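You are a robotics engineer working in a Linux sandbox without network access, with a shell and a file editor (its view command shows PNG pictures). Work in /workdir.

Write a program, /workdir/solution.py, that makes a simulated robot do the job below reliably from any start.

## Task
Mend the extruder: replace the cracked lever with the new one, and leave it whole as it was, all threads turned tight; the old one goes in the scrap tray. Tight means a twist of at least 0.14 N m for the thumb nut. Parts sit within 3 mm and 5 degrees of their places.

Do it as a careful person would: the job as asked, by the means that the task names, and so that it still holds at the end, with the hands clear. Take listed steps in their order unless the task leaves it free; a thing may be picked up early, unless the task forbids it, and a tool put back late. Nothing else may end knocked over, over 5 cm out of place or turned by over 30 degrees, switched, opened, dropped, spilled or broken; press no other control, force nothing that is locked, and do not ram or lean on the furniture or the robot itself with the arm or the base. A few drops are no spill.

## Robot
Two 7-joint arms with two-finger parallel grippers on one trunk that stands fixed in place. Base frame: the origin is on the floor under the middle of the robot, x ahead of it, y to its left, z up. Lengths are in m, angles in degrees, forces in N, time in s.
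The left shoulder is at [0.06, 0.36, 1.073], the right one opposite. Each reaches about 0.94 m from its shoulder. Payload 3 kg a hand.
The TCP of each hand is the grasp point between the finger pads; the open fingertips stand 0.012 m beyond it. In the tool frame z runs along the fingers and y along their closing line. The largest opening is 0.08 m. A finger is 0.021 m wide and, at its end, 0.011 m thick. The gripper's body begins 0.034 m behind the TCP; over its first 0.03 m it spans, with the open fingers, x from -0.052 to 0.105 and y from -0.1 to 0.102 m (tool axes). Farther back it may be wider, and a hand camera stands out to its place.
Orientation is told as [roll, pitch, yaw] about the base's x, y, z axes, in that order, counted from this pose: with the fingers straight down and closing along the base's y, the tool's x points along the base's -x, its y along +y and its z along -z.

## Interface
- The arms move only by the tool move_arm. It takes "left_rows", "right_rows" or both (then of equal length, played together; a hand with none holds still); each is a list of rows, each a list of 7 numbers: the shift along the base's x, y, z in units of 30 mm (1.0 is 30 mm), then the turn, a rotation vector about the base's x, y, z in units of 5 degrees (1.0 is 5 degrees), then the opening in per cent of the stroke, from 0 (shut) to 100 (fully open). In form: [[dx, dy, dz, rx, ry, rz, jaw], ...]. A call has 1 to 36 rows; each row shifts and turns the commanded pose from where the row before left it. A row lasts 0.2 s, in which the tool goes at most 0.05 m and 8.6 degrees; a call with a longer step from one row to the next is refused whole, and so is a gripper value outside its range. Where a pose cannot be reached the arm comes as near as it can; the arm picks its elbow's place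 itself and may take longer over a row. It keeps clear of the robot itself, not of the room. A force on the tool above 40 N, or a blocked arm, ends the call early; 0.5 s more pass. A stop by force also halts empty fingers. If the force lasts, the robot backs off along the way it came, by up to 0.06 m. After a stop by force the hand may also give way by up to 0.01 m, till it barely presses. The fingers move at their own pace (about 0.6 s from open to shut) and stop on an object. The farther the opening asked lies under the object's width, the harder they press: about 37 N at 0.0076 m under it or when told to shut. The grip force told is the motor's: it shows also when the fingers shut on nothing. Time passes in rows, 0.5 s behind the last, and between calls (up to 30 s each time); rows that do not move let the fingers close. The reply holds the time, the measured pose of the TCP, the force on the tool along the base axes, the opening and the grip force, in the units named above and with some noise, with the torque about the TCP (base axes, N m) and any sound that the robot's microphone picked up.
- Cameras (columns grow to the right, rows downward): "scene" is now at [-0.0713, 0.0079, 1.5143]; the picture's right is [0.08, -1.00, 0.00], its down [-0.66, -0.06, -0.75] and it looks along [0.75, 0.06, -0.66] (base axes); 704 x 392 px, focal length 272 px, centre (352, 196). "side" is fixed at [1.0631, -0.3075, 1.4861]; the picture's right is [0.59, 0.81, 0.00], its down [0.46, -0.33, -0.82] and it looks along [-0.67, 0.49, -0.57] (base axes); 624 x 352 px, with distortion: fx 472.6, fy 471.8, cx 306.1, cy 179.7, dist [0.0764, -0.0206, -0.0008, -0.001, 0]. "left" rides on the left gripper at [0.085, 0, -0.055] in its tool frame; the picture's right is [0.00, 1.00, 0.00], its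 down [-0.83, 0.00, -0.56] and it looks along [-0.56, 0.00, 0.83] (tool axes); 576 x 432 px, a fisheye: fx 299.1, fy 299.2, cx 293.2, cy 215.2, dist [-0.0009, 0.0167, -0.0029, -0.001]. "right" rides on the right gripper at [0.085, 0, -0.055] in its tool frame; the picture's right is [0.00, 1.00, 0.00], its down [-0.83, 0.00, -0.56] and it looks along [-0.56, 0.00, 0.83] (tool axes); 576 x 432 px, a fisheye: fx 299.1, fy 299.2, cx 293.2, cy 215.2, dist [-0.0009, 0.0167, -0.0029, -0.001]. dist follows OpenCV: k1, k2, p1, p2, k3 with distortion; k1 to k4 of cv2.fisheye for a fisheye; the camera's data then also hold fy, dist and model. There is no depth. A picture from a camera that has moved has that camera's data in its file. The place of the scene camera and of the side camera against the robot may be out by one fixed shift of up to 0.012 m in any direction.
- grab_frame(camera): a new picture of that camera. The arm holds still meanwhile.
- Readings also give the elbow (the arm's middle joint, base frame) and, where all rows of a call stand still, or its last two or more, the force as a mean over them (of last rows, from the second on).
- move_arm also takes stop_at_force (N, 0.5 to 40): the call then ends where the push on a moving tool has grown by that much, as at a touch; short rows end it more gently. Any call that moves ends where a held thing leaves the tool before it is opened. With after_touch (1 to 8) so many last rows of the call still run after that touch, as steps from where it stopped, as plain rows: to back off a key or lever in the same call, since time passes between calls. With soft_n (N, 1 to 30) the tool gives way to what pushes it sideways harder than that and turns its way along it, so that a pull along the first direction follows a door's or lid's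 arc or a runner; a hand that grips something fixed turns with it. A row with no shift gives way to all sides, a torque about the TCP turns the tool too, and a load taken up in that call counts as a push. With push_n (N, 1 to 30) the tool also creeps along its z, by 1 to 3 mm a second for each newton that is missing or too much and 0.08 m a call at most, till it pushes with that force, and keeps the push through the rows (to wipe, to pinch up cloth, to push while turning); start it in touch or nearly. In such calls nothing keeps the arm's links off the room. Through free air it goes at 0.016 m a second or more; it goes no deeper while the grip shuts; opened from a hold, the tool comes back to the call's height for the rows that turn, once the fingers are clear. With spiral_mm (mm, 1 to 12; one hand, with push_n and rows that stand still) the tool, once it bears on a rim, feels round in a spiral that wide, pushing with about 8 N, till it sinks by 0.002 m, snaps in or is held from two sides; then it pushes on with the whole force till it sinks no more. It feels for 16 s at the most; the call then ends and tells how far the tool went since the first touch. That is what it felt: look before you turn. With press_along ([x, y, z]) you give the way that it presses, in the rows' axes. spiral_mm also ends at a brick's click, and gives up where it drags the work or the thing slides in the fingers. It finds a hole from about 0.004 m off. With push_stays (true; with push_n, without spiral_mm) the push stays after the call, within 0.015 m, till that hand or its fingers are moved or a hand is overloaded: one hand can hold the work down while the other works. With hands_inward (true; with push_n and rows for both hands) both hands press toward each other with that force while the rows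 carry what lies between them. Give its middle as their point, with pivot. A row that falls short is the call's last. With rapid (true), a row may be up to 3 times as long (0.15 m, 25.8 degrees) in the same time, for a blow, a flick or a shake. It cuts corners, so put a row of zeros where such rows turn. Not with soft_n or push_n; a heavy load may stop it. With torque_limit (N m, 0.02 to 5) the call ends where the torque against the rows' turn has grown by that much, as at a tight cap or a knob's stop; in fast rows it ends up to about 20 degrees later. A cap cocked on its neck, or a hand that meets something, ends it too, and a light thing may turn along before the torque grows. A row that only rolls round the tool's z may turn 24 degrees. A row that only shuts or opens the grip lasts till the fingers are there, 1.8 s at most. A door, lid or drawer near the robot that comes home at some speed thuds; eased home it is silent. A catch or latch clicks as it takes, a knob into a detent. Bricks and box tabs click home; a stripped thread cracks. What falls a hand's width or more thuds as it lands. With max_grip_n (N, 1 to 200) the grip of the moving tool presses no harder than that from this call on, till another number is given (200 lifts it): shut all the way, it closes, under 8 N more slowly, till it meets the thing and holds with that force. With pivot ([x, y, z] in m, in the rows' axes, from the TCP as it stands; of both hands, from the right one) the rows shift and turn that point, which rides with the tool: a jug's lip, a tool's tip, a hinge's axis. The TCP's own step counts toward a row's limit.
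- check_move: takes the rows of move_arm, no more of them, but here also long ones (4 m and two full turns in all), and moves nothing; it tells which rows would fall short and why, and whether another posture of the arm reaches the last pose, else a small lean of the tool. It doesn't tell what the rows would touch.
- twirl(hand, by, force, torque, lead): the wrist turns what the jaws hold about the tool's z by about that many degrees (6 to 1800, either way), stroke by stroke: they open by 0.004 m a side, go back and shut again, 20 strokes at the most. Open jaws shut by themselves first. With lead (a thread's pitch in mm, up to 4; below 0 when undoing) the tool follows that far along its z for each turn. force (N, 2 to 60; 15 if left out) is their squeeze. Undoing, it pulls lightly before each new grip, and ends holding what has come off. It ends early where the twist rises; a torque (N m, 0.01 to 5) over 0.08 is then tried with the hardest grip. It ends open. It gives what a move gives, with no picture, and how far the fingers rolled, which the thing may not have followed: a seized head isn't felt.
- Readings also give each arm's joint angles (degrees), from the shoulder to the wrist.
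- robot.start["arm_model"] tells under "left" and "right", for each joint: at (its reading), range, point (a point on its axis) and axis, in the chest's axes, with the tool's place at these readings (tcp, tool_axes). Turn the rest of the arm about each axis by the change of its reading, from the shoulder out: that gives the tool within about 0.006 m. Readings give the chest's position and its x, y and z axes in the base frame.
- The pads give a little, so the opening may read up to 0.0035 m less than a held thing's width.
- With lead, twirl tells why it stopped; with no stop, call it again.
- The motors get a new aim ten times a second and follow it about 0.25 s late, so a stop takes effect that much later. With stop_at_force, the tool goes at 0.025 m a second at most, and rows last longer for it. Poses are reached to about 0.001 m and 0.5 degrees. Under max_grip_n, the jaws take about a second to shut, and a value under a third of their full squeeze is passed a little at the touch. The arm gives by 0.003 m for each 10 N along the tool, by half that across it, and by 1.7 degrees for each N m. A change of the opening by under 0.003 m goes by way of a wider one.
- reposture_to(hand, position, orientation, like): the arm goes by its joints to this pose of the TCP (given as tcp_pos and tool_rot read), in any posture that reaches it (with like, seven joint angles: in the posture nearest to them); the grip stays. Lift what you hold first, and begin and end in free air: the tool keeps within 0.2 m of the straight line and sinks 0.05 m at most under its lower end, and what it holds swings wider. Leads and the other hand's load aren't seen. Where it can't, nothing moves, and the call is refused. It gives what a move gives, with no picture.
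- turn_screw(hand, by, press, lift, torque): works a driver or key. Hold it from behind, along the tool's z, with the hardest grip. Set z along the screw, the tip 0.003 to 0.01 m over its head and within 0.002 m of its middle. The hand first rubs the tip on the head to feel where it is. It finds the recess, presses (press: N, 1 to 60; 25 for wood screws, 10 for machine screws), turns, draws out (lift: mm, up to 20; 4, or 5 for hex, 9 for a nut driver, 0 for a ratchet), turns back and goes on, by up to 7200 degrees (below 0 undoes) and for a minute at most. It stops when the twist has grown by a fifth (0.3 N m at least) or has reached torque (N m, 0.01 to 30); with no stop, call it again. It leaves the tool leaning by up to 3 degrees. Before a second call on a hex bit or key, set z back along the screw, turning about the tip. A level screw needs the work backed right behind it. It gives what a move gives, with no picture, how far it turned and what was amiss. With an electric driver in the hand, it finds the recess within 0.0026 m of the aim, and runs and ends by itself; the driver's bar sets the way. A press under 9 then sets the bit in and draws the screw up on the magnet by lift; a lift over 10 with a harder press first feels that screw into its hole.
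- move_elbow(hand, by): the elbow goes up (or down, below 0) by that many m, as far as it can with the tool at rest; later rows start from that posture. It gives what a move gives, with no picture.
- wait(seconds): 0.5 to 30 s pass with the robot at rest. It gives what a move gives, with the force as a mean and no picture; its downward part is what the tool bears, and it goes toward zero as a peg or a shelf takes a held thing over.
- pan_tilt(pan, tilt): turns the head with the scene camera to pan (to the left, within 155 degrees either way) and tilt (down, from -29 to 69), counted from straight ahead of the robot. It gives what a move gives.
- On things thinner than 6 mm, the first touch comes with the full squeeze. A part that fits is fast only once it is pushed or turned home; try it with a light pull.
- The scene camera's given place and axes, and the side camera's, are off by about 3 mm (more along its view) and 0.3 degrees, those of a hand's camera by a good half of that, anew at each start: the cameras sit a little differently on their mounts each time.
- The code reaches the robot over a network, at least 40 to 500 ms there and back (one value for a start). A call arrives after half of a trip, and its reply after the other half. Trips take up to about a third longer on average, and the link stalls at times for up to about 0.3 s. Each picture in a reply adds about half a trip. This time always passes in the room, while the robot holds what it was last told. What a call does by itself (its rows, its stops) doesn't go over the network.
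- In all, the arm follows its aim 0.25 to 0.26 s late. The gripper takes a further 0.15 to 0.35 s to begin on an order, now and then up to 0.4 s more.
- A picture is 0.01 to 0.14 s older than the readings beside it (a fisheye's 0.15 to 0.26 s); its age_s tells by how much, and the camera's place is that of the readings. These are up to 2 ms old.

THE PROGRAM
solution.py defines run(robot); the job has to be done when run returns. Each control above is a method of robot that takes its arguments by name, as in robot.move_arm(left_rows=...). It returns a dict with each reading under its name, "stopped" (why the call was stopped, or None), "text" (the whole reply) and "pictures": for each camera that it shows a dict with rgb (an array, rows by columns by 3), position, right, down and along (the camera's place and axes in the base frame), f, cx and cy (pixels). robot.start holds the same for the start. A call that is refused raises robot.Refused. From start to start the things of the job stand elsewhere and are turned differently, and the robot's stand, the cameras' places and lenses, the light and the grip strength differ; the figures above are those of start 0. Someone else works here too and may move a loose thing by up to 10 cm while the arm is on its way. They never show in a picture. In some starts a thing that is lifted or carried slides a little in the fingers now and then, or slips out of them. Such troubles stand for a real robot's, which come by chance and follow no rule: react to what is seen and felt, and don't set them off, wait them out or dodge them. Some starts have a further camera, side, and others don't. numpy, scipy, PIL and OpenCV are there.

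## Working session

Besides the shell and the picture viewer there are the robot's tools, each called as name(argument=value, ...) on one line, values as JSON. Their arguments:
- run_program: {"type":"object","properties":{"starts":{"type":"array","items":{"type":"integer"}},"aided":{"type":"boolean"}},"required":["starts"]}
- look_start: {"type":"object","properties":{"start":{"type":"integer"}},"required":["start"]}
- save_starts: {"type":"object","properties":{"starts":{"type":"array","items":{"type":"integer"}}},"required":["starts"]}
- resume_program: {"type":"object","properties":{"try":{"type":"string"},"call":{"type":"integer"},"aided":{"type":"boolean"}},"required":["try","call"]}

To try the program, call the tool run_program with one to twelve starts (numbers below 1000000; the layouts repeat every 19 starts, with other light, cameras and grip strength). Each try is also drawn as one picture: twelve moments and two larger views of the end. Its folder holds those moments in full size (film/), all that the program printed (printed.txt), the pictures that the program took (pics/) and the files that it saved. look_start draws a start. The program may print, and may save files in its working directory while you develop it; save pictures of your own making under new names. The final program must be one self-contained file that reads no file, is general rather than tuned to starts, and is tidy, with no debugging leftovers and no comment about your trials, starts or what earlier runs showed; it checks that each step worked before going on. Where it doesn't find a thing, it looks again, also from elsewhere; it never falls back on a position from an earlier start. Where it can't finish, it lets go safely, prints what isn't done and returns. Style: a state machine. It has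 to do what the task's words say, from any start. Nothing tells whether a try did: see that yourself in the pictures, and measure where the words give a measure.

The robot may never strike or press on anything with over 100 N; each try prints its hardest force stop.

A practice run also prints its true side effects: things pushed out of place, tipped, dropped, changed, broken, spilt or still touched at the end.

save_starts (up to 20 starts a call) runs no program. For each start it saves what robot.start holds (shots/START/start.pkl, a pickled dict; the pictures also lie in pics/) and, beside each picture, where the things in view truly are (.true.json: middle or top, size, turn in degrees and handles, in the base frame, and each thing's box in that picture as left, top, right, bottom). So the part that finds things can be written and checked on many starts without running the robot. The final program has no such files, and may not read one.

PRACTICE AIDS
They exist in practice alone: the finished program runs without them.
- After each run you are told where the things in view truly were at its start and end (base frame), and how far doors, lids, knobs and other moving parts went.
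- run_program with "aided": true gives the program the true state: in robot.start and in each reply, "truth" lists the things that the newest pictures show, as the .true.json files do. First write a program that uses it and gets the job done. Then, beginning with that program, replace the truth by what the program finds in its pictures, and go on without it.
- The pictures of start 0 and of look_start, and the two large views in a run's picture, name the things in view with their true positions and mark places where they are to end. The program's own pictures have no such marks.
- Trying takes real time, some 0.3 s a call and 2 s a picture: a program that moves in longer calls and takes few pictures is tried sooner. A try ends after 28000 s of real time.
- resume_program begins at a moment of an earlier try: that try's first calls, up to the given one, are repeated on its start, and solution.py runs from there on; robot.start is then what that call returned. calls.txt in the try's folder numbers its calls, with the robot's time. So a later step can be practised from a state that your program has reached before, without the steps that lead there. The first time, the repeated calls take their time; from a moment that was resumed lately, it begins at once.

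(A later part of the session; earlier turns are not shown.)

```bash
cd /workdir && cat src/30_vision*
```

```text
# ---------------------------------------------------------------------------
# Pictures
# ---------------------------------------------------------------------------

class Picture:
    """One picture with its camera and the share of each colour at each pixel."""

    def __init__(self, data, arm=None):
        self.data, self.arm = data, arm
        self.rgb = data["rgb"].astype(np.float32)
        self.told = np.eye(4)
        self.told[:3] = np.c_[data["right"], data["down"], data["along"], data["position"]]
        self.told[:3, :3] = Rotation.from_matrix(self.told[:3, :3]).as_matrix()
        self.valid = np.ones(self.rgb.shape[:2], np.float32)
        if arm:
            self.tool, self.fingers = arm.tool, finger_shape(round(arm.gap / MM))
            self.valid = self._clear_of_hand()
        self.share = self._colours()

    @property
    def camera(self):
        return self.told @ self.arm.mount if self.arm else self.told

    def _clear_of_hand(self):
        rows, columns = np.indices(self.rgb.shape[:2])
        across, down = columns - self.data["cx"], rows - self.data["cy"]
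        in_lens = np.hypot(across, down) < 305
        above_body = rows < 410 - 0.00075 * across ** 2
        return (in_lens & above_body).astype(np.float32)

    def _colours(self):
        """Colours are told against that of the wooden bench."""
        level = np.log(cv2.GaussianBlur(self.rgb, (0, 0), 0.7) + 8)
        red, blue = level[..., 0] - level[..., 1], level[..., 2] - level[..., 1]
        wood = np.array([0.1, -0.27])
        if self.arm:
            wood += np.median(red[422:, 250:330]), np.median(blue[422:, 250:330])
        for width in (0.2, 0.14):
            near = (np.hypot(red - wood[0], blue - wood[1]) < width) & (level[..., 1] > 4.7) & (self.valid > 0)
            if near.mean() > 0.02:
                wood = np.array([np.median(red[near]), np.median(blue[near])])
        if self.arm:
            self.arm.woods.append(wood)
            wood = np.median(self.arm.woods, 0)
        red, blue = (red - wood[0]).astype(np.float32), (blue - wood[1]).astype(np.float32)
        self.chroma = red, blue
        return {
            "green": ramp(-red, 0.2, 0.36) * ramp(-blue, -0.12, 0.02),
            "orange": ramp(red, 0.14, 0.24) * ramp(-blue, 0.03, 0.15) * ramp(-red, -0.75, -0.6),
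            "yellow": ramp(-blue, 0.3, 0.48) * ramp(-np.abs(red), -0.24, -0.14),
            "red": ramp(red, 0.3, 0.48) * ramp(blue, -0.1, 0.03),
            "grey": ramp(blue, 0.06, 0.16) * ramp(-np.abs(red + 0.08), -0.2, -0.12),
            "wood": ramp(-np.abs(red - 0.02), -0.18, -0.12) * ramp(-np.abs(blue + 0.06), -0.24, -0.18),
        }

    def pixels(self, rays):
        """Where rays, given in the camera's axes, fall in the picture."""
        data = self.data
        x, y, z = np.moveaxis(rays, -1, 0)
        k = data.get("dist")
        if data.get("model") == "fisheye":
            radius = np.hypot(x, y) + 1e-12
            angle = np.minimum(np.arctan2(radius, z), 1.4)
            square = angle * angle
            scale = angle * (1 + square * (k[0] + square * (k[1] + square * (k[2] + square * k[3])))) / radius
        else:
            scale = 1 / np.maximum(z, 1e-6)
        return np.stack([data["cx"] + data["f"] * x * scale, data["cy"] + data.get("fy", data["f"]) * y * scale], -1)

    def sample(self, layer, rays):
        """A layer of the picture along a two-dimensional array of rays."""
        spots = np.clip(self.pixels(rays), -9, 9999).astype(np.float32)
        return cv2.remap(layer, spots[..., 0], spots[..., 1], cv2.INTER_LINEAR)

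    def first_hits(self, rays, scene):
        """For rays in the camera's axes: the first piece that each meets, or None."""
        if self.arm:
            scene = scene + [(self.fingers, self.tool)]
        pieces, lengths = [None], [np.full(len(rays), 99.0)]
        for shape, place in scene:
            camera = inverse(place) @ self.camera
            local = rays @ camera[:3, :3].T
            pieces += shape
            lengths += [piece.entry(camera[:3, 3], local) for piece in shape]
        return pieces, np.argmin(lengths, 0)


# ---------------------------------------------------------------------------
# Fitting shapes to the edges in pictures
# ---------------------------------------------------------------------------

PIXEL = 1 / 299.0
EDGE_WEIGHT = 0.5
EDGE_BIAS = 0.15
Edges = collections.namedtuple("Edges", "points planes worth wanted")

# Quality is the share of a shape's edges that lie where they should; evidence is those less the missing ones.
Fit = collections.namedtuple("Fit", "place quality evidence")
NO_FIT = Fit(None, 0.0, 0.0)


def visible_edges(picture, shape, place, scene):
    """Outline and hole points of a shape that the picture should show.

    Yields the piece, whether they are a hole's, the points, their rays and the
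    ways across the edge, out of the piece (both in the camera's axes).
    """
    view = inverse(picture.camera) @ place
    eye = inverse(view)[:3, 3]
    groups = []
    for piece in shape:
        if piece.colour:
            points, first, second = piece.edges
            facing = [((eye - points) * face).sum(1) > 0 for face in (first, second)]
            on_end = facing[0] & (first[:, 2] != 0)
            shown = on_end if piece.colour == "grey" and on_end.any() else facing[0] != facing[1]
            outward = np.where(on_end[:, None], second, first + second)
            groups.append((piece, False, points[shown], np.cross(first, second)[shown], outward[shown]))
            if len(piece.holes) and on_end.any():
                points, inward = piece.rims(points[on_end][0, 2])
                groups.append((piece, True, points, np.cross(UP, inward), inward))
    for piece, is_hole, points, along, outward in groups:
        rays = unit(points - eye)
        across = unit(np.cross(along, rays))
        across *= np.sign((across * outward).sum(1, keepdims=True))
        rays, across = rays @ view[:3, :3].T, across @ view[:3, :3].T
        probes = rays + np.array([-2.5, -0.7, 0.7, 3.5])[:, None, None] * PIXEL * across
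        pieces, hits = picture.first_hits(probes.reshape(-1, 3), scene)
        hits = hits.reshape(4, -1)
        alike = np.array([bool(other) and other.colour == piece.colour for other in pieces])[hits]
        own = np.array([other is piece for other in pieces])[hits]
        if is_hole:
            keep = own.all(0)
        elif piece.colour == "grey":
            keep = own[:2].all(0)
        else:
            keep = own[1] & alike[0] & ~alike[2:].any(0)
        if keep.any():
            keep &= picture.sample(picture.valid, probes).min(0) > 0.99
        if keep.any():
            yield piece, is_hole, points[keep], rays[keep], across[keep]


def measure_edges(picture, shape, place, scene, reach):
    """Looks for each visible edge within `reach` pixels of where it should be.

    Gives the points that were found, for each the normal of the plane of sight
    in which it was seen and its worth, and the worth of all that were looked
    for. Small features are worth nearly as much as long outlines.
    """
    found, planes, worth, wanted = [np.zeros((0, 3))], [np.zeros((0, 3))], [], 0.0
    steps = np.arange(-2 * reach - 6, 2 * reach + 7) / 2
    middle = slice(6, -6)
    for piece, is_hole, points, rays, across in visible_edges(picture, shape, place, scene):
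        line = rays[:, None] + steps[:, None] * PIXEL * across[:, None]
        colour = picture.sample(picture.rgb, line)
        slope = np.linalg.norm(np.roll(colour, 1, 1) - np.roll(colour, -1, 1), axis=2)
        share = picture.sample(picture.share[piece.colour], line)
        light = colour.sum(2) + 30

        def inside(values):
            return (values[:, 1:-11] + values[:, 2:-10] + values[:, 3:-9]) / 3

        def outside(values):
            return (values[:, 9:-3] + values[:, 10:-2] + values[:, 11:-1]) / 3

        likely = inside(share) - outside(share)
        if is_hole or piece.colour == "grey":
            darker = ramp(1 - outside(light) / inside(light), 0.05, 0.3)
            likely = np.maximum(likely, darker * (1 if is_hole else inside(share)))
        peak = (slope[:, middle] >= slope[:, 5:-7]) & (slope[:, middle] > slope[:, 7:-5])
        score = peak * likely * np.sqrt(slope[:, middle]) / (1 + (steps[middle] / (reach + 1)) ** 2)
        best, row = score.argmax(1), np.arange(len(points))
        faintest = np.clip(0.025 * light[row, best + 6], 3, 8)
        good = (likely[row, best] > 0.4) & (slope[row, best + 6] > faintest) & peak[row, best]
        before, top, after = (slope[row, best + 6 + k] for k in (-1, 0, 1))
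        shift = steps[best + 6] + 0.25 * (after - before) / np.maximum(2 * top - before - after, 1e-6)
        found.append(points[good])
        planes.append(unit(across - (shift * PIXEL)[:, None] * rays)[good])
        worth += [1 / (len(points) + 15)] * good.sum()
        wanted += len(points) / (len(points) + 15)
    return Edges(np.vstack(found), np.vstack(planes), np.array(worth), wanted)


def misses(view, edges):
    """By how many pixels the points, seen under this view, miss their edges."""
    return (unit(apply(view, edges.points)) * edges.planes).sum(1) / PIXEL


def judge(place, seen, errors):
    """How well the edges that were looked for bear a place out."""
    found = (np.concatenate([edges.worth for edges in seen]) / (1 + (errors / 1.3) ** 4)).sum()
    wanted = max(sum(edges.wanted for edges in seen), 0.8)
    return Fit(place, found / wanted, 2 * found - wanted)


def best_first(fits, least_quality):
    return sorted((entry for entry in fits if entry.quality > least_quality), key=lambda entry: -entry.evidence)


def settle_values(residuals, values, softness):
    """Robust least squares; the values are scaled so that each has a prior of 0 +- 1."""
    for _ in range(5):
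        base = residuals(values)
        slopes = np.array([(residuals(values + 1e-4 * step) - base) / 1e-4 for step in np.eye(len(values))])
        weighted = slopes * (EDGE_WEIGHT / (1 + (base / softness) ** 2))
        values = values - np.linalg.solve(weighted @ slopes.T + np.eye(len(values)), weighted @ base + values)
    return values


def fit(pictures, shape, guess, scene, spread, axes=None, reaches=(8, 4, 2, 2)):
    """Moves a shape onto its edges in the pictures.

    `spread` tells how far off the guess may be: three shifts in mm and three
    turns in degrees, along and about `axes`.
    """
    if axes is None:
        axes = flat(*apply(guess, middle_of(shape)))
    scale = np.array(spread, float) * ([MM] * 3 + [1] * 3)
    local, cameras = inverse(axes) @ guess, [inverse(picture.camera) for picture in pictures]

    def place_for(values):
        return axes @ pose(*(values[:6] * scale).reshape(2, 3)) @ local

    def residuals(values):
        place = place_for(values)
        errors = [misses(camera @ place, edges) for camera, edges in zip(cameras, seen)]
        return np.concatenate(errors) + values[6] * EDGE_BIAS

    values = np.zeros(7)
    for reach in reaches:
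        place = place_for(values)
        seen = [measure_edges(picture, shape, place, scene + [(shape, place)], reach) for picture in pictures]
        values = settle_values(residuals, values, max(0.5, reach / 4))
    return judge(place_for(values), seen, residuals(values))


def calibrate(arm, pictures, shape, guess, spread):
    """Finds how the arm's camera sits on its mount from several views of a level shape.

    `spread` is that of the shape's guessed place, in mm. Gives the shape's fit.
    """
    def mount_and_place(values):
        mount = pose(values[:3] * 2 * MM, values[3:6] * 0.3)
        return mount, guess @ flat(*values[6:9] * spread * MM, values[9] * spread * 0.6)

    def residuals(values):
        mount, place = mount_and_place(values)
        errors = [misses(inverse(picture.told @ mount) @ place, edges) for picture, edges in zip(pictures, seen)]
        return np.concatenate(errors) + values[10] * EDGE_BIAS

    values = np.zeros(11)
    arm.mount, place = mount_and_place(values)
    for reach in (12, 8, 4, 2, 2):
        seen = [measure_edges(picture, shape, place, [(shape, place)], reach) for picture in pictures]
        values = settle_values(residuals, values, max(0.5, reach / 4))
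        arm.mount, place = mount_and_place(values)
    return judge(place, seen, residuals(values))


# ---------------------------------------------------------------------------
# Finding things that lie anywhere
# ---------------------------------------------------------------------------

class Sheet:
    """A level square of cells onto which pictures and shapes are thrown."""

    def __init__(self, middle, half, cell):
        self.cell, self.count = cell, 2 * round(half / cell) + 1
        self.corner = np.array(middle, float) - np.array([1, 1, 0]) * (self.count // 2) * cell

    def point(self, column, row):
        return self.corner + np.stack([column, row, np.zeros_like(row)], -1) * self.cell

    def cells(self, points):
        return (np.asarray(points)[..., :2] - self.corner[:2]) / self.cell

    def read(self, layer, points):
        cells = self.cells(points).astype(np.float32)
        return cv2.remap(layer, cells[..., 0], cells[..., 1], cv2.INTER_LINEAR)

    def throw(self, picture, layer):
        rows, columns = np.indices((self.count, self.count))
        return picture.sample(layer * picture.valid, apply(inverse(picture.camera), self.point(columns, rows)))

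    def sketch(self, eye, scene, colour=None):
        """Where the things show this colour (or show at all) when seen from the eye."""
        canvas = np.zeros((self.count, self.count), np.uint8)
        pieces = [(apply(place, piece.corners), piece) for shape, place in scene for piece in shape]
        for corners, piece in sorted(pieces, key=lambda entry: entry[0][:, 2].max()):
            stretch = (eye[2] - self.corner[2]) / np.maximum(eye[2] - corners[:, 2:], 0.005)
            outline = np.round(self.cells(eye + (corners - eye) * stretch) * 8).astype(np.int32)
            cv2.fillConvexPoly(canvas, cv2.convexHull(outline), int(colour in (None, piece.colour)), shift=3)
        return canvas.astype(np.float32)

    def hidden(self, picture, scene):
        """The cells that known things or the fingers hide in this picture."""
        if picture.arm:
            scene = scene + [(picture.fingers, picture.tool)]
        return cv2.dilate(self.sketch(picture.camera[:3, 3], scene), np.ones((3, 3)))


def patches(picture, colour, sheet, area, scene, factor):
    """The middles of the patches of a colour whose area is within a factor of this one, the likeliest first."""
    seen = sheet.throw(picture, picture.share[colour]) * (1 - sheet.hidden(picture, scene))
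    mask = cv2.morphologyEx((seen > 0.5).astype(np.uint8), cv2.MORPH_OPEN, np.ones((3, 3)))
    mask = cv2.morphologyEx(mask, cv2.MORPH_CLOSE, np.ones((3, 3)))
    _, _, stats, middles = cv2.connectedComponentsWithStats(mask)
    misfit = np.abs(np.log(stats[1:, cv2.CC_STAT_AREA] * sheet.cell ** 2 / area))
    return [sheet.point(*middles[1 + index]) for index in np.argsort(misfit) if misfit[index] < math.log(factor)]


def likely_places(picture, colour, shape, posture, patch, floor, yaws, scene, count):
    """The places on the floor near a patch at which a shape in this posture best matches the colour."""
    radius = np.abs(apply(posture, corners_of([piece for piece in shape if piece.colour]))[:, :2]).max()
    inner, outer = (Sheet(patch, radius * share + 0.012, 0.001) for share in (1.4, 2.1))
    shown = outer.throw(picture, np.ones_like(picture.valid)) * (1 - outer.hidden(picture, scene))
    evidence = (2 * outer.throw(picture, picture.share[colour]) - 1) * shown
    found = []
    for yaw in yaws:
        place = flat(patch[0], patch[1], floor, yaw)
        drawn = inner.sketch(picture.camera[:3, 3], [(shape, place @ posture)], colour)
        scores = cv2.matchTemplate(evidence, drawn - 0.5 * (cv2.dilate(drawn, np.ones((7, 7))) - drawn), cv2.TM_CCORR)
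        _, score, _, cell = cv2.minMaxLoc(scores)
        shift = (np.array(cell) - (outer.count - inner.count) / 2) * outer.cell
        found.append((score, flat(*shift, 0) @ place))
    best = []
    for _, place in sorted(found, key=lambda entry: -entry[0]):
        if len(best) < count and all(abs(wrap(yaw_of(place) - yaw_of(other))) > 15 for other in best):
            best.append(place)
    return [place @ posture for place in best]


def votes_for(pictures, colour, points):
    """How well the pictures agree that each of a two-dimensional array of points has a colour."""
    return np.mean([picture.sample(picture.share[colour] * picture.valid, apply(inverse(picture.camera), points))
                    for picture in pictures], 0)


def lumps(pictures, colour, floor, volume, scene):
    """The middles of the lumps of a colour near a point of the floor, those of about this volume first.

    Lumps that known things account for are left out; what has no colour counts as grey.
    """
    grid = floor + np.moveaxis(np.mgrid[0.003:0.1:0.003, -0.15:0.15:0.003, -0.15:0.15:0.003], 0, -1)[..., ::-1]
    filled = np.array([votes_for(pictures, colour, layer) > 0.7 for layer in grid])
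    explained = np.zeros(filled.sum())
    for picture in pictures if filled.any() else ():
        pieces, hits = picture.first_hits(unit(apply(inverse(picture.camera), grid[filled])), scene)
        explained += np.array([bool(piece) and (piece.colour or "grey") == colour for piece in pieces])[hits]
    filled[filled] = explained < len(pictures) - 1
    labels, _ = ndimage.label(ndimage.binary_dilation(filled))
    misfit = np.abs(np.log((np.bincount(labels[filled], minlength=1) + 0.01) * 0.003 ** 3 / volume))
    return [grid[filled & (labels == label)].mean(0) for label in np.argsort(misfit) if misfit[label] < 3]


def likely_poses(pictures, colour, shape, middle, roll, yaws):
    """The leaning poses near a middle in which a shape, so rolled, best fills its colour in the pictures."""
    inner = np.vstack([piece.edges[0][::5] for piece in shape if piece.colour == colour]) - middle_of(shape)
    shifts = middle + 4 * MM * np.array(list(itertools.product((0, -1, 1), repeat=3)))
    turns = [flat(0, 0, 0, yaw) @ pose(turn=(0, pitch, 0)) @ pose(turn=(roll + tilt, 0, 0))
             for pitch in (0, -12, 12, -25, 25, -40, 40) for tilt in (0, -20, 20) for yaw in yaws]
    points = np.array([apply(turn, 0.9 * inner) for turn in turns])
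    scores = np.array([votes_for(pictures, colour, points + shift).mean(1) for shift in shifts])
    best = []
    for index in np.argsort(-scores.max(0).round(2), kind="stable"):
        if len(best) < 4 and all(angle_between(turns[index], other) > 25 for other in best):
            best.append(flat(*shifts[scores[:, index].argmax()]) @ turns[index] @ flat(*-middle_of(shape)))
    return best


def extruder_in(picture):
    """The best fit of the closed extruder to a picture, on a bench of unknown height."""
    found = [NO_FIT]
    eye = picture.camera[:3, 3]
    for depth in np.geomspace(0.17, 0.5, 10):
        sheet = Sheet(eye - depth * UP, 1.8 * depth, 0.003)
        for patch in patches(picture, "green", sheet, 4700e-6, [], 1.3)[:2]:
            for guess in likely_places(picture, "green", EXTRUDER, np.eye(4), patch, patch[2] - 0.07,
                                       range(0, 360, 10), [], 1):
                for half_turn in (0, 180):
                    found.append(fit([picture], EXTRUDER, guess @ flat(0, 0, 0, half_turn), [],
                                     (20, 20, 20, 0, 0, 8), reaches=(4, 3, 2)))
    return max(found, key=lambda entry: entry.quality)
```

```bash
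cd /workdir && cat src/40_arm* src/50_bench*
```

```text
# ---------------------------------------------------------------------------
# Arms
# ---------------------------------------------------------------------------

STROKE = 0.08
ROW_SHIFT, ROW_TURN, MOST_ROWS = 0.03, 5.0, 36
STEEPEST_TURN, STEEPEST_ROLL = 8.2, 23.5
WRIST_MIDDLE, WRIST_SPAN = -57.0, 147.0
WRIST_BEHIND, WRIST_ASIDE, WRIST_REACH = 0.207, 0.088, 0.714


class Setback(Exception):
    """A step did not work out."""


def lean_and_yaw(tool):
    """Splits a tool's orientation into a lean from fingers down and the yaw that follows it."""
    axis = np.cross(-UP, tool[:3, 2])
    lean = unit(axis) * math.degrees(math.atan2(np.linalg.norm(axis), -tool[2, 2]))
    yaw = yaw_of(pose(turn=-lean) @ tool @ FINGERS_DOWN)
    return apply(flat(0, 0, 0, -yaw), lean), yaw


class Arm:
    """One arm with its gripper and its camera."""

    def __init__(self, robot, side):
        self.robot, self.side, self.reply = robot, side, robot.start
        self.sense = 1 if side == "left" else -1
        model = robot.start["arm_model"][side]
        self.shoulder = np.dot(model["point"][1], robot.start["chest axes"]) + robot.start["chest position"]
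        self.wrist_range = model["range"][6]
        self.opening = STROKE
        self.mount, self.calibrated, self.woods = np.eye(4), False, []

    def reading(self, name):
        return np.array(self.reply[f"{self.side}_{name}"], float)

    @property
    def tool(self):
        turn = Rotation.from_euler("xyz", self.reading("tool_rot"), degrees=True).as_rotvec(degrees=True)
        return pose(self.reading("tcp_pos"), turn) @ FINGERS_DOWN

    @property
    def gap(self):
        return float(self.reading("finger_gap"))

    @property
    def wrist(self):
        return float(self.reading("joint angles")[6])

    def posture(self, tools):
        """For tool poses: the last joint's angle with the elbow up, and how far the arm is stretched."""
        along, ahead = tools[..., :3, 2], -tools[..., :3, 0]
        flange = tools[..., :3, 3] - WRIST_BEHIND * along - self.shoulder
        forearm = unit(flange * (1, 1, 0)) - 0.3 * UP
        radial = unit(forearm - (forearm * along).sum(-1, keepdims=True) * along)
        angle = np.degrees(np.arctan2((np.cross(ahead, radial) * along).sum(-1), (radial * ahead).sum(-1)))
        wrist = WRIST_MIDDLE + wrap(self.sense * angle - WRIST_MIDDLE)
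        return wrist, np.linalg.norm(flange - WRIST_ASIDE * radial, axis=-1)

    def strain(self, tools):
        """How awkward tool poses are for this arm; infinite where it can't take them."""
        wrist, reach = self.posture(tools)
        wound = np.abs(wrist - WRIST_MIDDLE)
        cost = 0.5 * ramp(reach, 0.55, WRIST_REACH) + 2 * ramp(reach, 0.68, WRIST_REACH)
        cost = cost + 0.2 * wound / WRIST_SPAN + 2 * ramp(wound, WRIST_SPAN - 25, WRIST_SPAN)
        return np.where((reach < WRIST_REACH) & (wound < WRIST_SPAN) & (tools[..., 2, 2] < -0.6), cost, np.inf)

    def within_reach(self, tool):
        """The tool pose, drawn towards the shoulder if the arm is too short for it."""
        excess = max(0, self.posture(tool)[1] - WRIST_REACH)
        return flat(*1.1 * excess * unit((self.shoulder - tool[:3, 3]) * (1, 1, 0))) @ tool

    def room(self, way):
        """How far the wrist can turn anticlockwise (way 1) or clockwise (way -1), seen from above."""
        low, high = self.wrist_range
        return high - 16 - self.wrist if way * self.sense > 0 else self.wrist - low - 20

    def is_at(self, target):
        return np.linalg.norm((self.tool - target)[:3, 3]) < 5 * MM and angle_between(self.tool, target) < 2

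    def play(self, poses, **options):
        """Moves from the first pose through the others, as far as it can reach. True if something stopped the arm."""
        jaw = 100 * self.opening / STROKE
        for first in range(0, len(poses) - 1, MOST_ROWS):
            leg = poses[first:first + MOST_ROWS + 1]
            rows = [np.r_[(end - start)[:3, 3] / ROW_SHIFT, turn_between(start, end) / ROW_TURN, jaw].tolist()
                    for start, end in zip(leg, leg[1:])]
            self.reply = self.robot.move_arm(**{f"{self.side}_rows": rows}, **options)
            if self.reply["stopped"] or not self.is_at(leg[-1]):
                break
        return bool(self.reply["stopped"])

    def path_to(self, target, step):
        """A straight path that turns the way for which the wrist has room."""
        start = self.tool
        (lean, yaw), (end_lean, end_yaw) = lean_and_yaw(start), lean_and_yaw(target)
        wrist, end_wrist = self.posture(start)[0], self.posture(target)[0]
        swing = wrap(end_yaw - yaw)
        if abs(wrap(end_wrist - wrist)) > 20:
            unwinding = self.sense * (end_wrist - self.wrist)
            swing = unwinding + wrap(swing - unwinding)
        shift = (target - start)[:3, 3]
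        turn = abs(swing) + np.linalg.norm(end_lean - lean)
        count = max(1, math.ceil(np.linalg.norm(shift) / step), math.ceil(turn / STEEPEST_TURN))
        between = [flat(*start[:3, 3] + share * shift, yaw + share * swing) @ pose(turn=lean + share * (end_lean - lean))
                   @ FINGERS_DOWN for share in np.arange(1, count) / count]
        return [start, *map(self.within_reach, between), target]

    def follow(self, poses, **options):
        """Moves by the steps from each pose to the next, through free air."""
        if self.play(poses, **options):
            raise Setback(self.reply["stopped"])

    def go(self, target, step=0.04, **options):
        """Goes to a pose through free air."""
        for _ in range(2):
            self.follow(self.path_to(target, step), **options)
            if self.is_at(target):
                return
        raise Setback(f"the {self.side} arm did not arrive")

    def shift(self, vector, step=0.01, rest=0, **options):
        """Shifts the tool and stands still for `rest` rows. True if something stopped it."""
        count = max(1, math.ceil(np.linalg.norm(vector) / step))
        shares = np.r_[np.linspace(0, 1, count + 1), np.ones(rest)]
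        return self.play([flat(*share * np.asarray(vector)) @ self.tool for share in shares], **options)

    def roll(self, angle, step=STEEPEST_ROLL, axis=None, rest=0, **options):
        """Turns about the upright through the TCP or another point. True if something stopped it."""
        start = self.tool
        axis = start[:3, 3] if axis is None else axis
        shares = np.r_[np.linspace(0, 1, max(1, math.ceil(abs(angle) / step)) + 1), np.ones(rest)]
        return self.play([about(axis, share * angle * UP) @ start for share in shares], **options)

    def align(self, point, over, within):
        """Brings a point that rides with the tool right over a point of the room."""
        for _ in range(2):
            error = (over - apply(self.tool, point)) * (1, 1, 0)
            if np.linalg.norm(error) < within:
                return
            self.shift(error, rest=1)

    def set_fingers(self, opening, squeeze=200):
        self.opening = opening
        self.shift(np.zeros(3), max_grip_n=squeeze)

    def is_held_back(self):
        """Rises a little. True if something holds the tool back."""
        return self.shift(0.008 * UP, step=1.5 * MM, stop_at_force=4)

    def feel_round(self):
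        """Presses lightly and moves in a small spiral till what it holds sinks in."""
        self.play([self.tool] * 2, push_n=3, spiral_mm=3)

    def look(self):
        self.reply = self.robot.wait(seconds=0.5)
        return Picture(self.robot.grab_frame(camera=self.side)["pictures"][self.side], self)

    def raise_elbow(self):
        """Frees the wrist's range again if the elbow has sunk to the side."""
        if abs(wrap(self.wrist - self.posture(self.tool)[0])) > 16:
            self.reply = self.robot.move_elbow(hand=self.side, by=0.1)

    def park(self):
        self.raise_elbow()
        self.go(flat(*self.shoulder + (0.33, 0.04 * self.sense, 0.18)) @ FINGERS_DOWN)


# ---------------------------------------------------------------------------
# What is known of the bench
# ---------------------------------------------------------------------------

# A handle is a place to grip, in the part's axes and in mm: its middle, the closing line, the width
# along it, how far below the middle the fingertips may go, and how far closing may swing the part round.
Handle = collections.namedtuple("Handle", "point across width depth cost swing", defaults=(0, 0))
X, Y = np.eye(3)[:2]

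NUT_HANDLES = [Handle((0, 0, 6), (math.sin(turn), math.cos(turn), 0), 19.5, 4) for turn in np.arange(5) * np.pi / 5]
COVER_HANDLES = [Handle((0, 14, 11.4), Y, 11.6, 3.4), Handle((0, 14, 11.4), X, 35.6, 3.4, 4)]
LEVER_HANDLES = [Handle((along, 0, 6), across, width, 5, cost, swing)
                 for along, cost, swing in ((72.5, 0, 30), (78, 0.6, 15), (60, 0.3, 45), (50, 0.3, 60), (39, 0.3, 30))
                 for across, width in ((Y, 10.9), (UP, 12))]
LEVER_HANDLES += [Handle((21, -3.1, 6), Y, 17, 5, 2), Handle((0, 0, 6), Y, 14.6, 5, 3)]


# How far off a guess may be, in mm and degrees, for a part that lies flat and for one that may lean.
LYING, ASKEW = (4, 4, 0.3, 0.3, 0.3, 5), (5, 5, 5, 10, 10, 8)


class Part:
    """A loose thing: it rests somewhere, sits in its seat or is in a hand."""

    def __init__(self, name, shape, area, seats=(), handles=(), rolls=(0,), period=360, key=(0, 0, 0), entry=0):
        self.name, self.shape, self.colour, self.area = name, shape, shape[0].colour, area * MM ** 2
        self.seats, self.handles, self.rolls, self.period = seats, handles, rolls, period
        self.key, self.entry = np.array(key) * MM, entry * MM
        self.middle = middle_of(shape)
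        self.rest = self.seat = self.arm = self.held = self.width = None
        self.lost, self.turned, self.tight = True, 0.0, False

    @property
    def place(self):
        return self.arm.tool @ self.held if self.arm else self.rest

    @property
    def centre(self):
        return apply(self.place, self.middle)

    def yaws(self, roll):
        """Yaws at which the part, so rolled, looks different."""
        period = max(self.period, 180) if roll % 180 else self.period
        return np.linspace(0, period, max(4, period // 10), endpoint=False)

    def lies_at(self, place, seat=None):
        self.rest, self.seat, self.arm, self.lost = place, seat, None, False

    def lose(self):
        self.rest, self.seat, self.arm, self.lost = self.place, None, None, True


class Bench:
    """The extruder, the loose things and the bare wood between them."""

    def __init__(self, extruder):
        self.nuts = [Part("thumb nut", NUT, 340, NUT_SEATS, NUT_HANDLES, (0, 90), 36, entry=5.5) for _ in STUDS]
        self.cover = Part("cover", COVER, 4900, [COVER_SEAT], COVER_HANDLES, key=(0, STUDS[0][1], 0), entry=11.5)
        self.old_lever, self.new_lever = (
            Part(name, shape, 1200, [LEVER_SEAT], LEVER_HANDLES, rolls=(0, 180, -90), entry=13)
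            for name, shape in (("cracked lever", OLD_LEVER), ("new lever", NEW_LEVER)))
        self.tray = Part("scrap tray", TRAY, 10000, period=180)
        self.parts = [*self.nuts, self.cover, self.old_lever, self.new_lever, self.tray]
        for part, seat in zip(self.parts, (*NUT_SEATS, COVER_SEAT, LEVER_SEAT)):
            part.seat = seat
        self.put_extruder(extruder)
        self.map = Sheet(extruder[:3, 3], 0.3, 0.004)
        self.seen, self.bare = np.zeros((2, self.map.count, self.map.count))

    def put_extruder(self, place):
        self.extruder, self.level = place, place[2, 3]
        for part in self.parts:
            if part.seat:
                part.lies_at(self.seat_place(part.seat), part.seat)

    def seat_place(self, seat):
        return self.extruder @ flat(*np.array(seat) * MM)

    def in_seat(self, seat):
        return next((part for part in self.parts if part.seat == seat), None)

    def open_seats(self, part):
        return [seat for seat in part.seats if self.in_seat(seat) in (None, part)]

    def seat_at(self, part, place):
        """The seat in which a part sits if it is at this place, or None. A loose nut may sit high."""
        play, marks = THREAD_LENGTH * (part in self.nuts and not part.tight), [part.key, part.middle]
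        for seat in self.open_seats(part):
            off = apply(place, marks) - apply(self.seat_place(seat), marks)
            off[:, 2] -= np.clip(off[:, 2], 0, play)
            if np.linalg.norm(off, axis=1).max() < 2.5 * MM and lean_of(place) < 4:
                return seat
        return None

    def is_aside(self, part):
        """True if a part is known to lie on the bench, off the extruder."""
        return not (part.arm or part.lost) and part.centre[2] < self.level + 0.025

    def scene(self, *without):
        return [(FRAME, self.extruder)] + [(TRAY_WALLS if part is self.tray else part.shape, part.place)
                                           for part in self.parts if not part.lost and part not in without]

    def solid_points(self, *without):
        """Points on the edges of all that a hand could run into."""
        return np.vstack([apply(place, piece.edges[0]) for shape, place in self.scene(*without) for piece in shape])

    def floor_at(self, point):
        in_tray = not self.tray.lost and (np.abs(apply(inverse(self.tray.place), point)[:2]) < TRAY_HALF).all()
        return self.level + TRAY_FLOOR * in_tray

    def candidates(self, part, picture):
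        """The places at which a picture may show a part lying flat, the likeliest first."""
        scene, fits = self.scene(part), []
        sheet = Sheet((*picture.camera[:2, 3], self.level + 1.5 * part.middle[2]), 0.4, 0.002)
        for patch, roll in itertools.product(patches(picture, part.colour, sheet, part.area, scene, 3)[:5], part.rolls):
            floor = self.level if part is self.tray else self.floor_at(patch)
            for guess in likely_places(picture, part.colour, part.shape, lying(part.shape, roll), patch, floor,
                                       part.yaws(roll), scene, 2):
                fits.append(fit([picture], part.shape, guess, scene, (5, 5, 0.3, 0, 0, 8), reaches=(5, 3, 2)))
        return [entry.place for entry in best_first(fits, 0.25)]

    def suspects(self, part, pictures, floor):
        """The places at which pictures from several sides of a point may show a part, however it lies."""
        scene = self.scene(part)
        guesses = [place for picture in pictures for place in self.candidates(part, picture)[:3]]
        fits = [fit(pictures, part.shape, guess, scene, LYING) for guess in guesses]
        if not best_first(fits, 0.7):
            guesses += [self.seat_place(seat) for seat in self.open_seats(part)] + [part.rest] * (part.rest is not None)
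            middles = lumps(pictures, part.colour, floor, part.area * 0.02, scene)[:3]
            for middle, roll in itertools.product(middles, part.rolls):
                guesses += likely_poses(pictures, part.colour, part.shape, middle, roll, part.yaws(roll))
            fits += [fit(pictures, part.shape, guess, scene, ASKEW) for guess in guesses]
        return [entry.place for entry in best_first(fits, 0.4)]

    def note_wood(self, picture):
        rows, columns = np.indices(self.seen.shape)
        steep = unit(picture.camera[:3, 3] - self.map.point(columns, rows))[..., 2] > 0.5
        shown = steep * (1 - self.map.hidden(picture, self.scene()))
        self.seen += shown * self.map.throw(picture, np.ones_like(picture.valid))
        self.bare += shown * self.map.throw(picture, picture.share["wood"])

    def rule_out(self, point):
        cv2.circle(self.bare, np.round(self.map.cells(point)).astype(int).tolist(), 6, 0, -1)

    def clearance(self, part):
        """A map of the distance to all that is not bare wood, this part aside."""
        taken = cv2.blur((self.bare < 0.7 * np.maximum(self.seen, 0.5)).astype(np.float32), (3, 3)) > 0.45
        taken[[0, -1]] = taken[:, [0, -1]] = True
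        for shape, place in self.scene(part):
            outline = self.map.cells(apply(place, corners_of(shape)))
            taken |= cv2.fillConvexPoly(np.zeros_like(self.seen), cv2.convexHull(outline.round().astype(np.int32)), 1) > 0
        return cv2.distanceTransform((~taken).astype(np.uint8), cv2.DIST_L2, 5) * self.map.cell

    def free_places(self, part, arms):
        """Places on bare wood where these arms may set a part down upright, with their costs."""
        clearance = self.clearance(part)
        spots = self.map.point(*np.indices(clearance.shape)[:, ::4, ::4].reshape(2, -1))
        away = np.linalg.norm((spots - self.extruder[:3, 3])[:, :2], axis=1)
        stretch = np.min([np.linalg.norm((spots - arm.shoulder)[:, :2], axis=1) for arm in arms], 0)
        places = []
        for yaw in range(0, 360, 30):
            posture = flat(0, 0, 0, yaw) @ lying(part.shape, 0)
            outline = apply(posture, np.vstack([piece.edges[0][::9] for piece in part.shape]))
            room = self.map.read(clearance, spots[:, None] + np.vstack([outline, outline / 2])).min(1)
            costs = 10 * away + 4 * ramp(-room, -0.045, -0.012) + 5 * ramp(stretch, 0.7, 0.86)
            places += [(costs[index], flat(*spots[index, :2], self.level) @ posture)
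                       for index in np.nonzero((room > 0.012) & (away > 0.08))[0]]
        places.sort(key=lambda entry: entry[0])
        return places[:400] + places[400::5]

    def places_in_tray(self):
        """Places for the cracked lever on the tray's floor, with their costs."""
        lever = self.old_lever
        roll = min(lever.rolls, key=lambda roll: -(lever.place[2, :3] @ pose(turn=(roll, 0, 0))[2, :3]))
        posture = lying(lever.shape[1:2], roll)
        posture[:3, 3] += 3.7 * MM * posture[:3, 0]
        return [(abs(turn) / 15, self.tray.place @ flat(0, aside * MM, TRAY_FLOOR, turn) @ half_turn @ posture)
                for half_turn in (np.eye(4), flat(0, 0, 0, 180))
                for turn, aside in ((0, 0), (-12, 7), (-12, -7), (12, 7), (12, -7), (-24, 10), (-24, -10), (24, 10), (24, -10))]

    def in_tray(self, part):
        if part.arm or part.lost or self.tray.lost:
            return False
        corners = apply(inverse(self.tray.place) @ part.place, corners_of(part.shape))
        return bool((np.abs(corners[:, :2]) < TRAY_HALF).all())


# ---------------------------------------------------------------------------
# Choosing an arm, a grip and a place
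# ---------------------------------------------------------------------------

HOVER, TRAVEL_HEIGHT = 0.028, 0.125
FINGERTIP = np.array([(x, y, 12) for x in (-10.5, 10.5) for y in (-1, 1)]) * MM

RELEASE = 6 * MM
CARRY_HEIGHT, CARRY_MARGIN, CARRY_STEP = 0.03, 0.01, 0.018

# The hand may pitch about its closing line. Closing may also roll a lever a little.
PITCHES, SKEWS = (0, 8, -8, 15, -15, 22, -22, 30, -30, 38), (0, 10, -10)

# `tool` is the tool's pose in the part's axes as it closes, `held` the part's in the tool's once it has.
Grip = collections.namedtuple("Grip", "cost tool held width opening")
Move = collections.namedtuple("Move", "arm grip place")


def grips_of(part, up, askew):
    """The ways to take a part in whose axes this way is up."""
    grips, up = [], unit(np.array(up))
    for handle, side in itertools.product(part.handles, (1, -1)):
        across, point = side * np.array(handle.across), np.array(handle.point) * MM
        if abs(across @ up) > 0.4:
            continue
        along = unit(across * (across @ up) - up)
        square = np.eye(4)
        square[:3] = np.c_[np.cross(across, along), across, along, point]
        askews = itertools.product(SKEWS, range(-handle.swing, handle.swing + 1, 15)) if askew else [(0, 0)]
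        for (skew, swing), pitch in itertools.product(askews, PITCHES):
            pitched = square @ pose(turn=(0, pitch, 0))
            closing = about(point, skew * square[:3, 0] + swing * up) @ pitched
            slant = math.radians(abs(swing))
            opening = (handle.width + 21 * math.sin(slant)) / math.cos(slant) + 11 + abs(skew) / 3
            rise = up @ closing[:3, :3]
            lowest = (FINGERTIP * (1, opening / 2 + 13.5, 1) @ rise).min()
            backed = flat(0, 0, (lowest + handle.depth * MM) / -rise[2])
            camera_at_tail = part.handles is LEVER_HANDLES and square[0, 0] > 0
            cost = handle.cost + 0.8 * (abs(pitch) / 15) ** 1.2 + abs(skew) / 2 + abs(swing) / 10 + 0.5 * camera_at_tail
            grips.append(Grip(cost, closing @ backed, inverse(pitched @ backed), handle.width * MM, opening * MM))
    return grips


class Planner:
    """Plans the moves of one part on the bench as it is now."""

    def __init__(self, bench, part, arms):
        """`arms` tells what it costs to use each arm."""
        self.bench, self.part, self.arms = bench, part, arms
        self.solid = bench.solid_points(part)

    def is_clear(self, shape, place, margin, lowest):
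        points = apply(inverse(place), self.solid)
        return (apply(place, corners_of(shape))[:, 2].min() > self.bench.level + lowest
                and all(piece.distance(points).min() > margin for piece in shape))

    def hand_is_clear(self, tool, width, opening):
        return (self.is_clear(HAND_BODY, tool, 4 * MM, 6 * MM)
                and self.is_clear(finger_shape(round(width / MM), round(opening / MM)), tool, 0.5 * MM, -3 * MM))

    def can_take(self, place, grip):
        swung = place @ grip.tool @ grip.held
        if not self.hand_is_clear(place @ grip.tool, grip.width, grip.opening):
            return False
        if np.allclose(swung, place):
            return True
        own = apply(inverse(grip.tool), corners_of(self.part.shape))
        return (self.is_clear(self.part.shape, swung, 3 * MM, -np.inf)
                and all(finger.distance(own).min() > 1.5 * MM for finger in finger_shape(round(grip.opening / MM))))

    def strain(self, arm, tools):
        """The strain at tool poses or at the hovering poses above them, whichever is worse."""
        return np.maximum(arm.strain(tools), arm.strain(raised(tools, HOVER)))

    def holds(self, start):
        """The arms and grips that could take the part at the start, with their costs; None is where it is now."""
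        part = self.part
        if start is None and part.arm:
            return [(0, part.arm, Grip(0, None, part.held, part.width, None))]
        askew = start is None and part.handles is LEVER_HANDLES
        start = part.place if start is None else start
        grips, holds = grips_of(part, tuple(start[2, :3].round(2)), askew), []
        for arm, cost in self.arms.items() if grips else ():
            strains = self.strain(arm, start @ np.array([grip.tool for grip in grips]))
            holds += [(cost + grip.cost + strain, arm, grip) for grip, strain in zip(grips, strains) if strain < np.inf]
        return sorted(holds, key=lambda hold: hold[0])

    def moves(self, goals, start=None, most_lean=50):
        """The moves to any of the goals with their costs, the cheapest first."""
        places, extras = np.array([place for _, place in goals]), np.array([cost for cost, _ in goals])
        taken_at, waiting, order = self.part.place if start is None else start, [], itertools.count()
        for cost, arm, grip in self.holds(start) + [(np.inf, None, None)] if goals else ():
            while waiting and waiting[0][0] <= cost + extras.min():
                total, _, move = heapq.heappop(waiting)
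                if self.hand_is_clear(move.place @ inverse(move.grip.held), move.grip.width, move.grip.width + RELEASE):
                    yield total, move
            if arm and (grip.tool is None or self.can_take(taken_at, grip)):
                tools = places @ inverse(grip.held)
                totals = cost + extras + self.strain(arm, tools)
                for index in np.nonzero((totals < np.inf) & (-tools[:, 2, 2] > math.cos(math.radians(most_lean))))[0]:
                    heapq.heappush(waiting, (totals[index], next(order), Move(arm, grip, places[index])))

    def direct(self, goals, start=None, most_lean=50):
        return next(self.moves(goals, start, most_lean), (np.inf, None))

    def stopover(self, goals, most_lean=50):
        """The best move to a free place from which the part can go on to a goal, with the cost of both."""
        best, tried = (np.inf, None), set()
        arms = [self.part.arm] if self.part.arm else self.arms
        for total, move in self.moves(self.bench.free_places(self.part, arms)):
            if total >= best[0] or len(tried) >= (40 if best[1] else 200):
                break
            if move.place.tobytes() not in tried:
                tried.add(move.place.tobytes())
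                total += self.direct(goals, move.place, most_lean)[0]
                best = min(best, (total, move), key=lambda entry: entry[0])
        return best

    def lowest_pose(self, tool):
        """The pose above or below this one at which the hand and its load just clear all things."""
        part, rooms = self.part, []
        hand = HAND_BODY + finger_shape(round(part.width / MM))
        for shape, place in ((hand, tool), (part.shape, tool @ part.held)):
            back = inverse(place)
            below = apply(back, self.solid[::2] - UP)
            rooms += [piece.entry(below, back[None, :3, 2], CARRY_MARGIN).min() - 1 for piece in shape]
            rooms.append(apply(place, corners_of(shape))[:, 2].min() - self.bench.level - CARRY_HEIGHT)
        return raised(tool, -min(rooms))

    def carrying_path(self, target):
        """The way to a tool pose that keeps the load low and turns it where it would come to least harm."""
        arm, centre = self.part.arm, apply(self.part.held, self.part.middle)
        start, end = apply(arm.tool, centre), apply(target, centre)
        spots = np.linspace(start, end, math.ceil(np.linalg.norm((end - start)[:2]) / CARRY_STEP) + 1)
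        turns, clearance = arm.path_to(target, np.inf), self.bench.clearance(self.part)
        top = max(arm.tool[2, 3], target[2, 3])

        @functools.lru_cache(maxsize=None)
        def lowest(spot, turn):
            tool = flat(*spots[spot] - apply(turns[turn], centre)) @ turns[turn]
            return self.lowest_pose(arm.within_reach(raised(tool, top - tool[2, 3])))

        def turning_at(halt):
            steps = [(spot, 0) for spot in range(halt)] + [(halt, turn) for turn in range(len(turns))]
            steps += [(spot, len(turns) - 1) for spot in range(halt + 1, len(spots))]
            return np.array([lowest(*step) for step in steps])

        def risk(tools):
            centres = (tools @ flat(*centre))[:, :3, 3]
            crowded = ramp(-self.bench.map.read(clearance, centres[None])[0], -0.06, 0)
            return ((centres[:, 2] - self.bench.level) * (1 + crowded) + np.isinf(arm.strain(tools))).sum()

        halts = {round(share * (len(spots) - 1)) for share in np.linspace(0, 1, 5)}
        tools = min(map(turning_at, halts), key=risk)
        heights = ndimage.maximum_filter1d(np.r_[arm.tool[2, 3], tools[:, 2, 3], target[2, 3]], 3)[1:-1]
        tools[:, 2, 3] = np.minimum(np.maximum.accumulate(heights), np.maximum.accumulate(heights[::-1])[::-1])
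        path = [arm.tool]
        for tool in [*tools, target]:
            rise = tool[2, 3] - path[-1][2, 3]
            count = math.ceil(abs(rise) / CARRY_STEP)
            path += [raised(path[-1] if rise > 0 else raised(tool, -rise), rise * step / count) for step in range(1, count)]
            path.append(tool)
        return path
```

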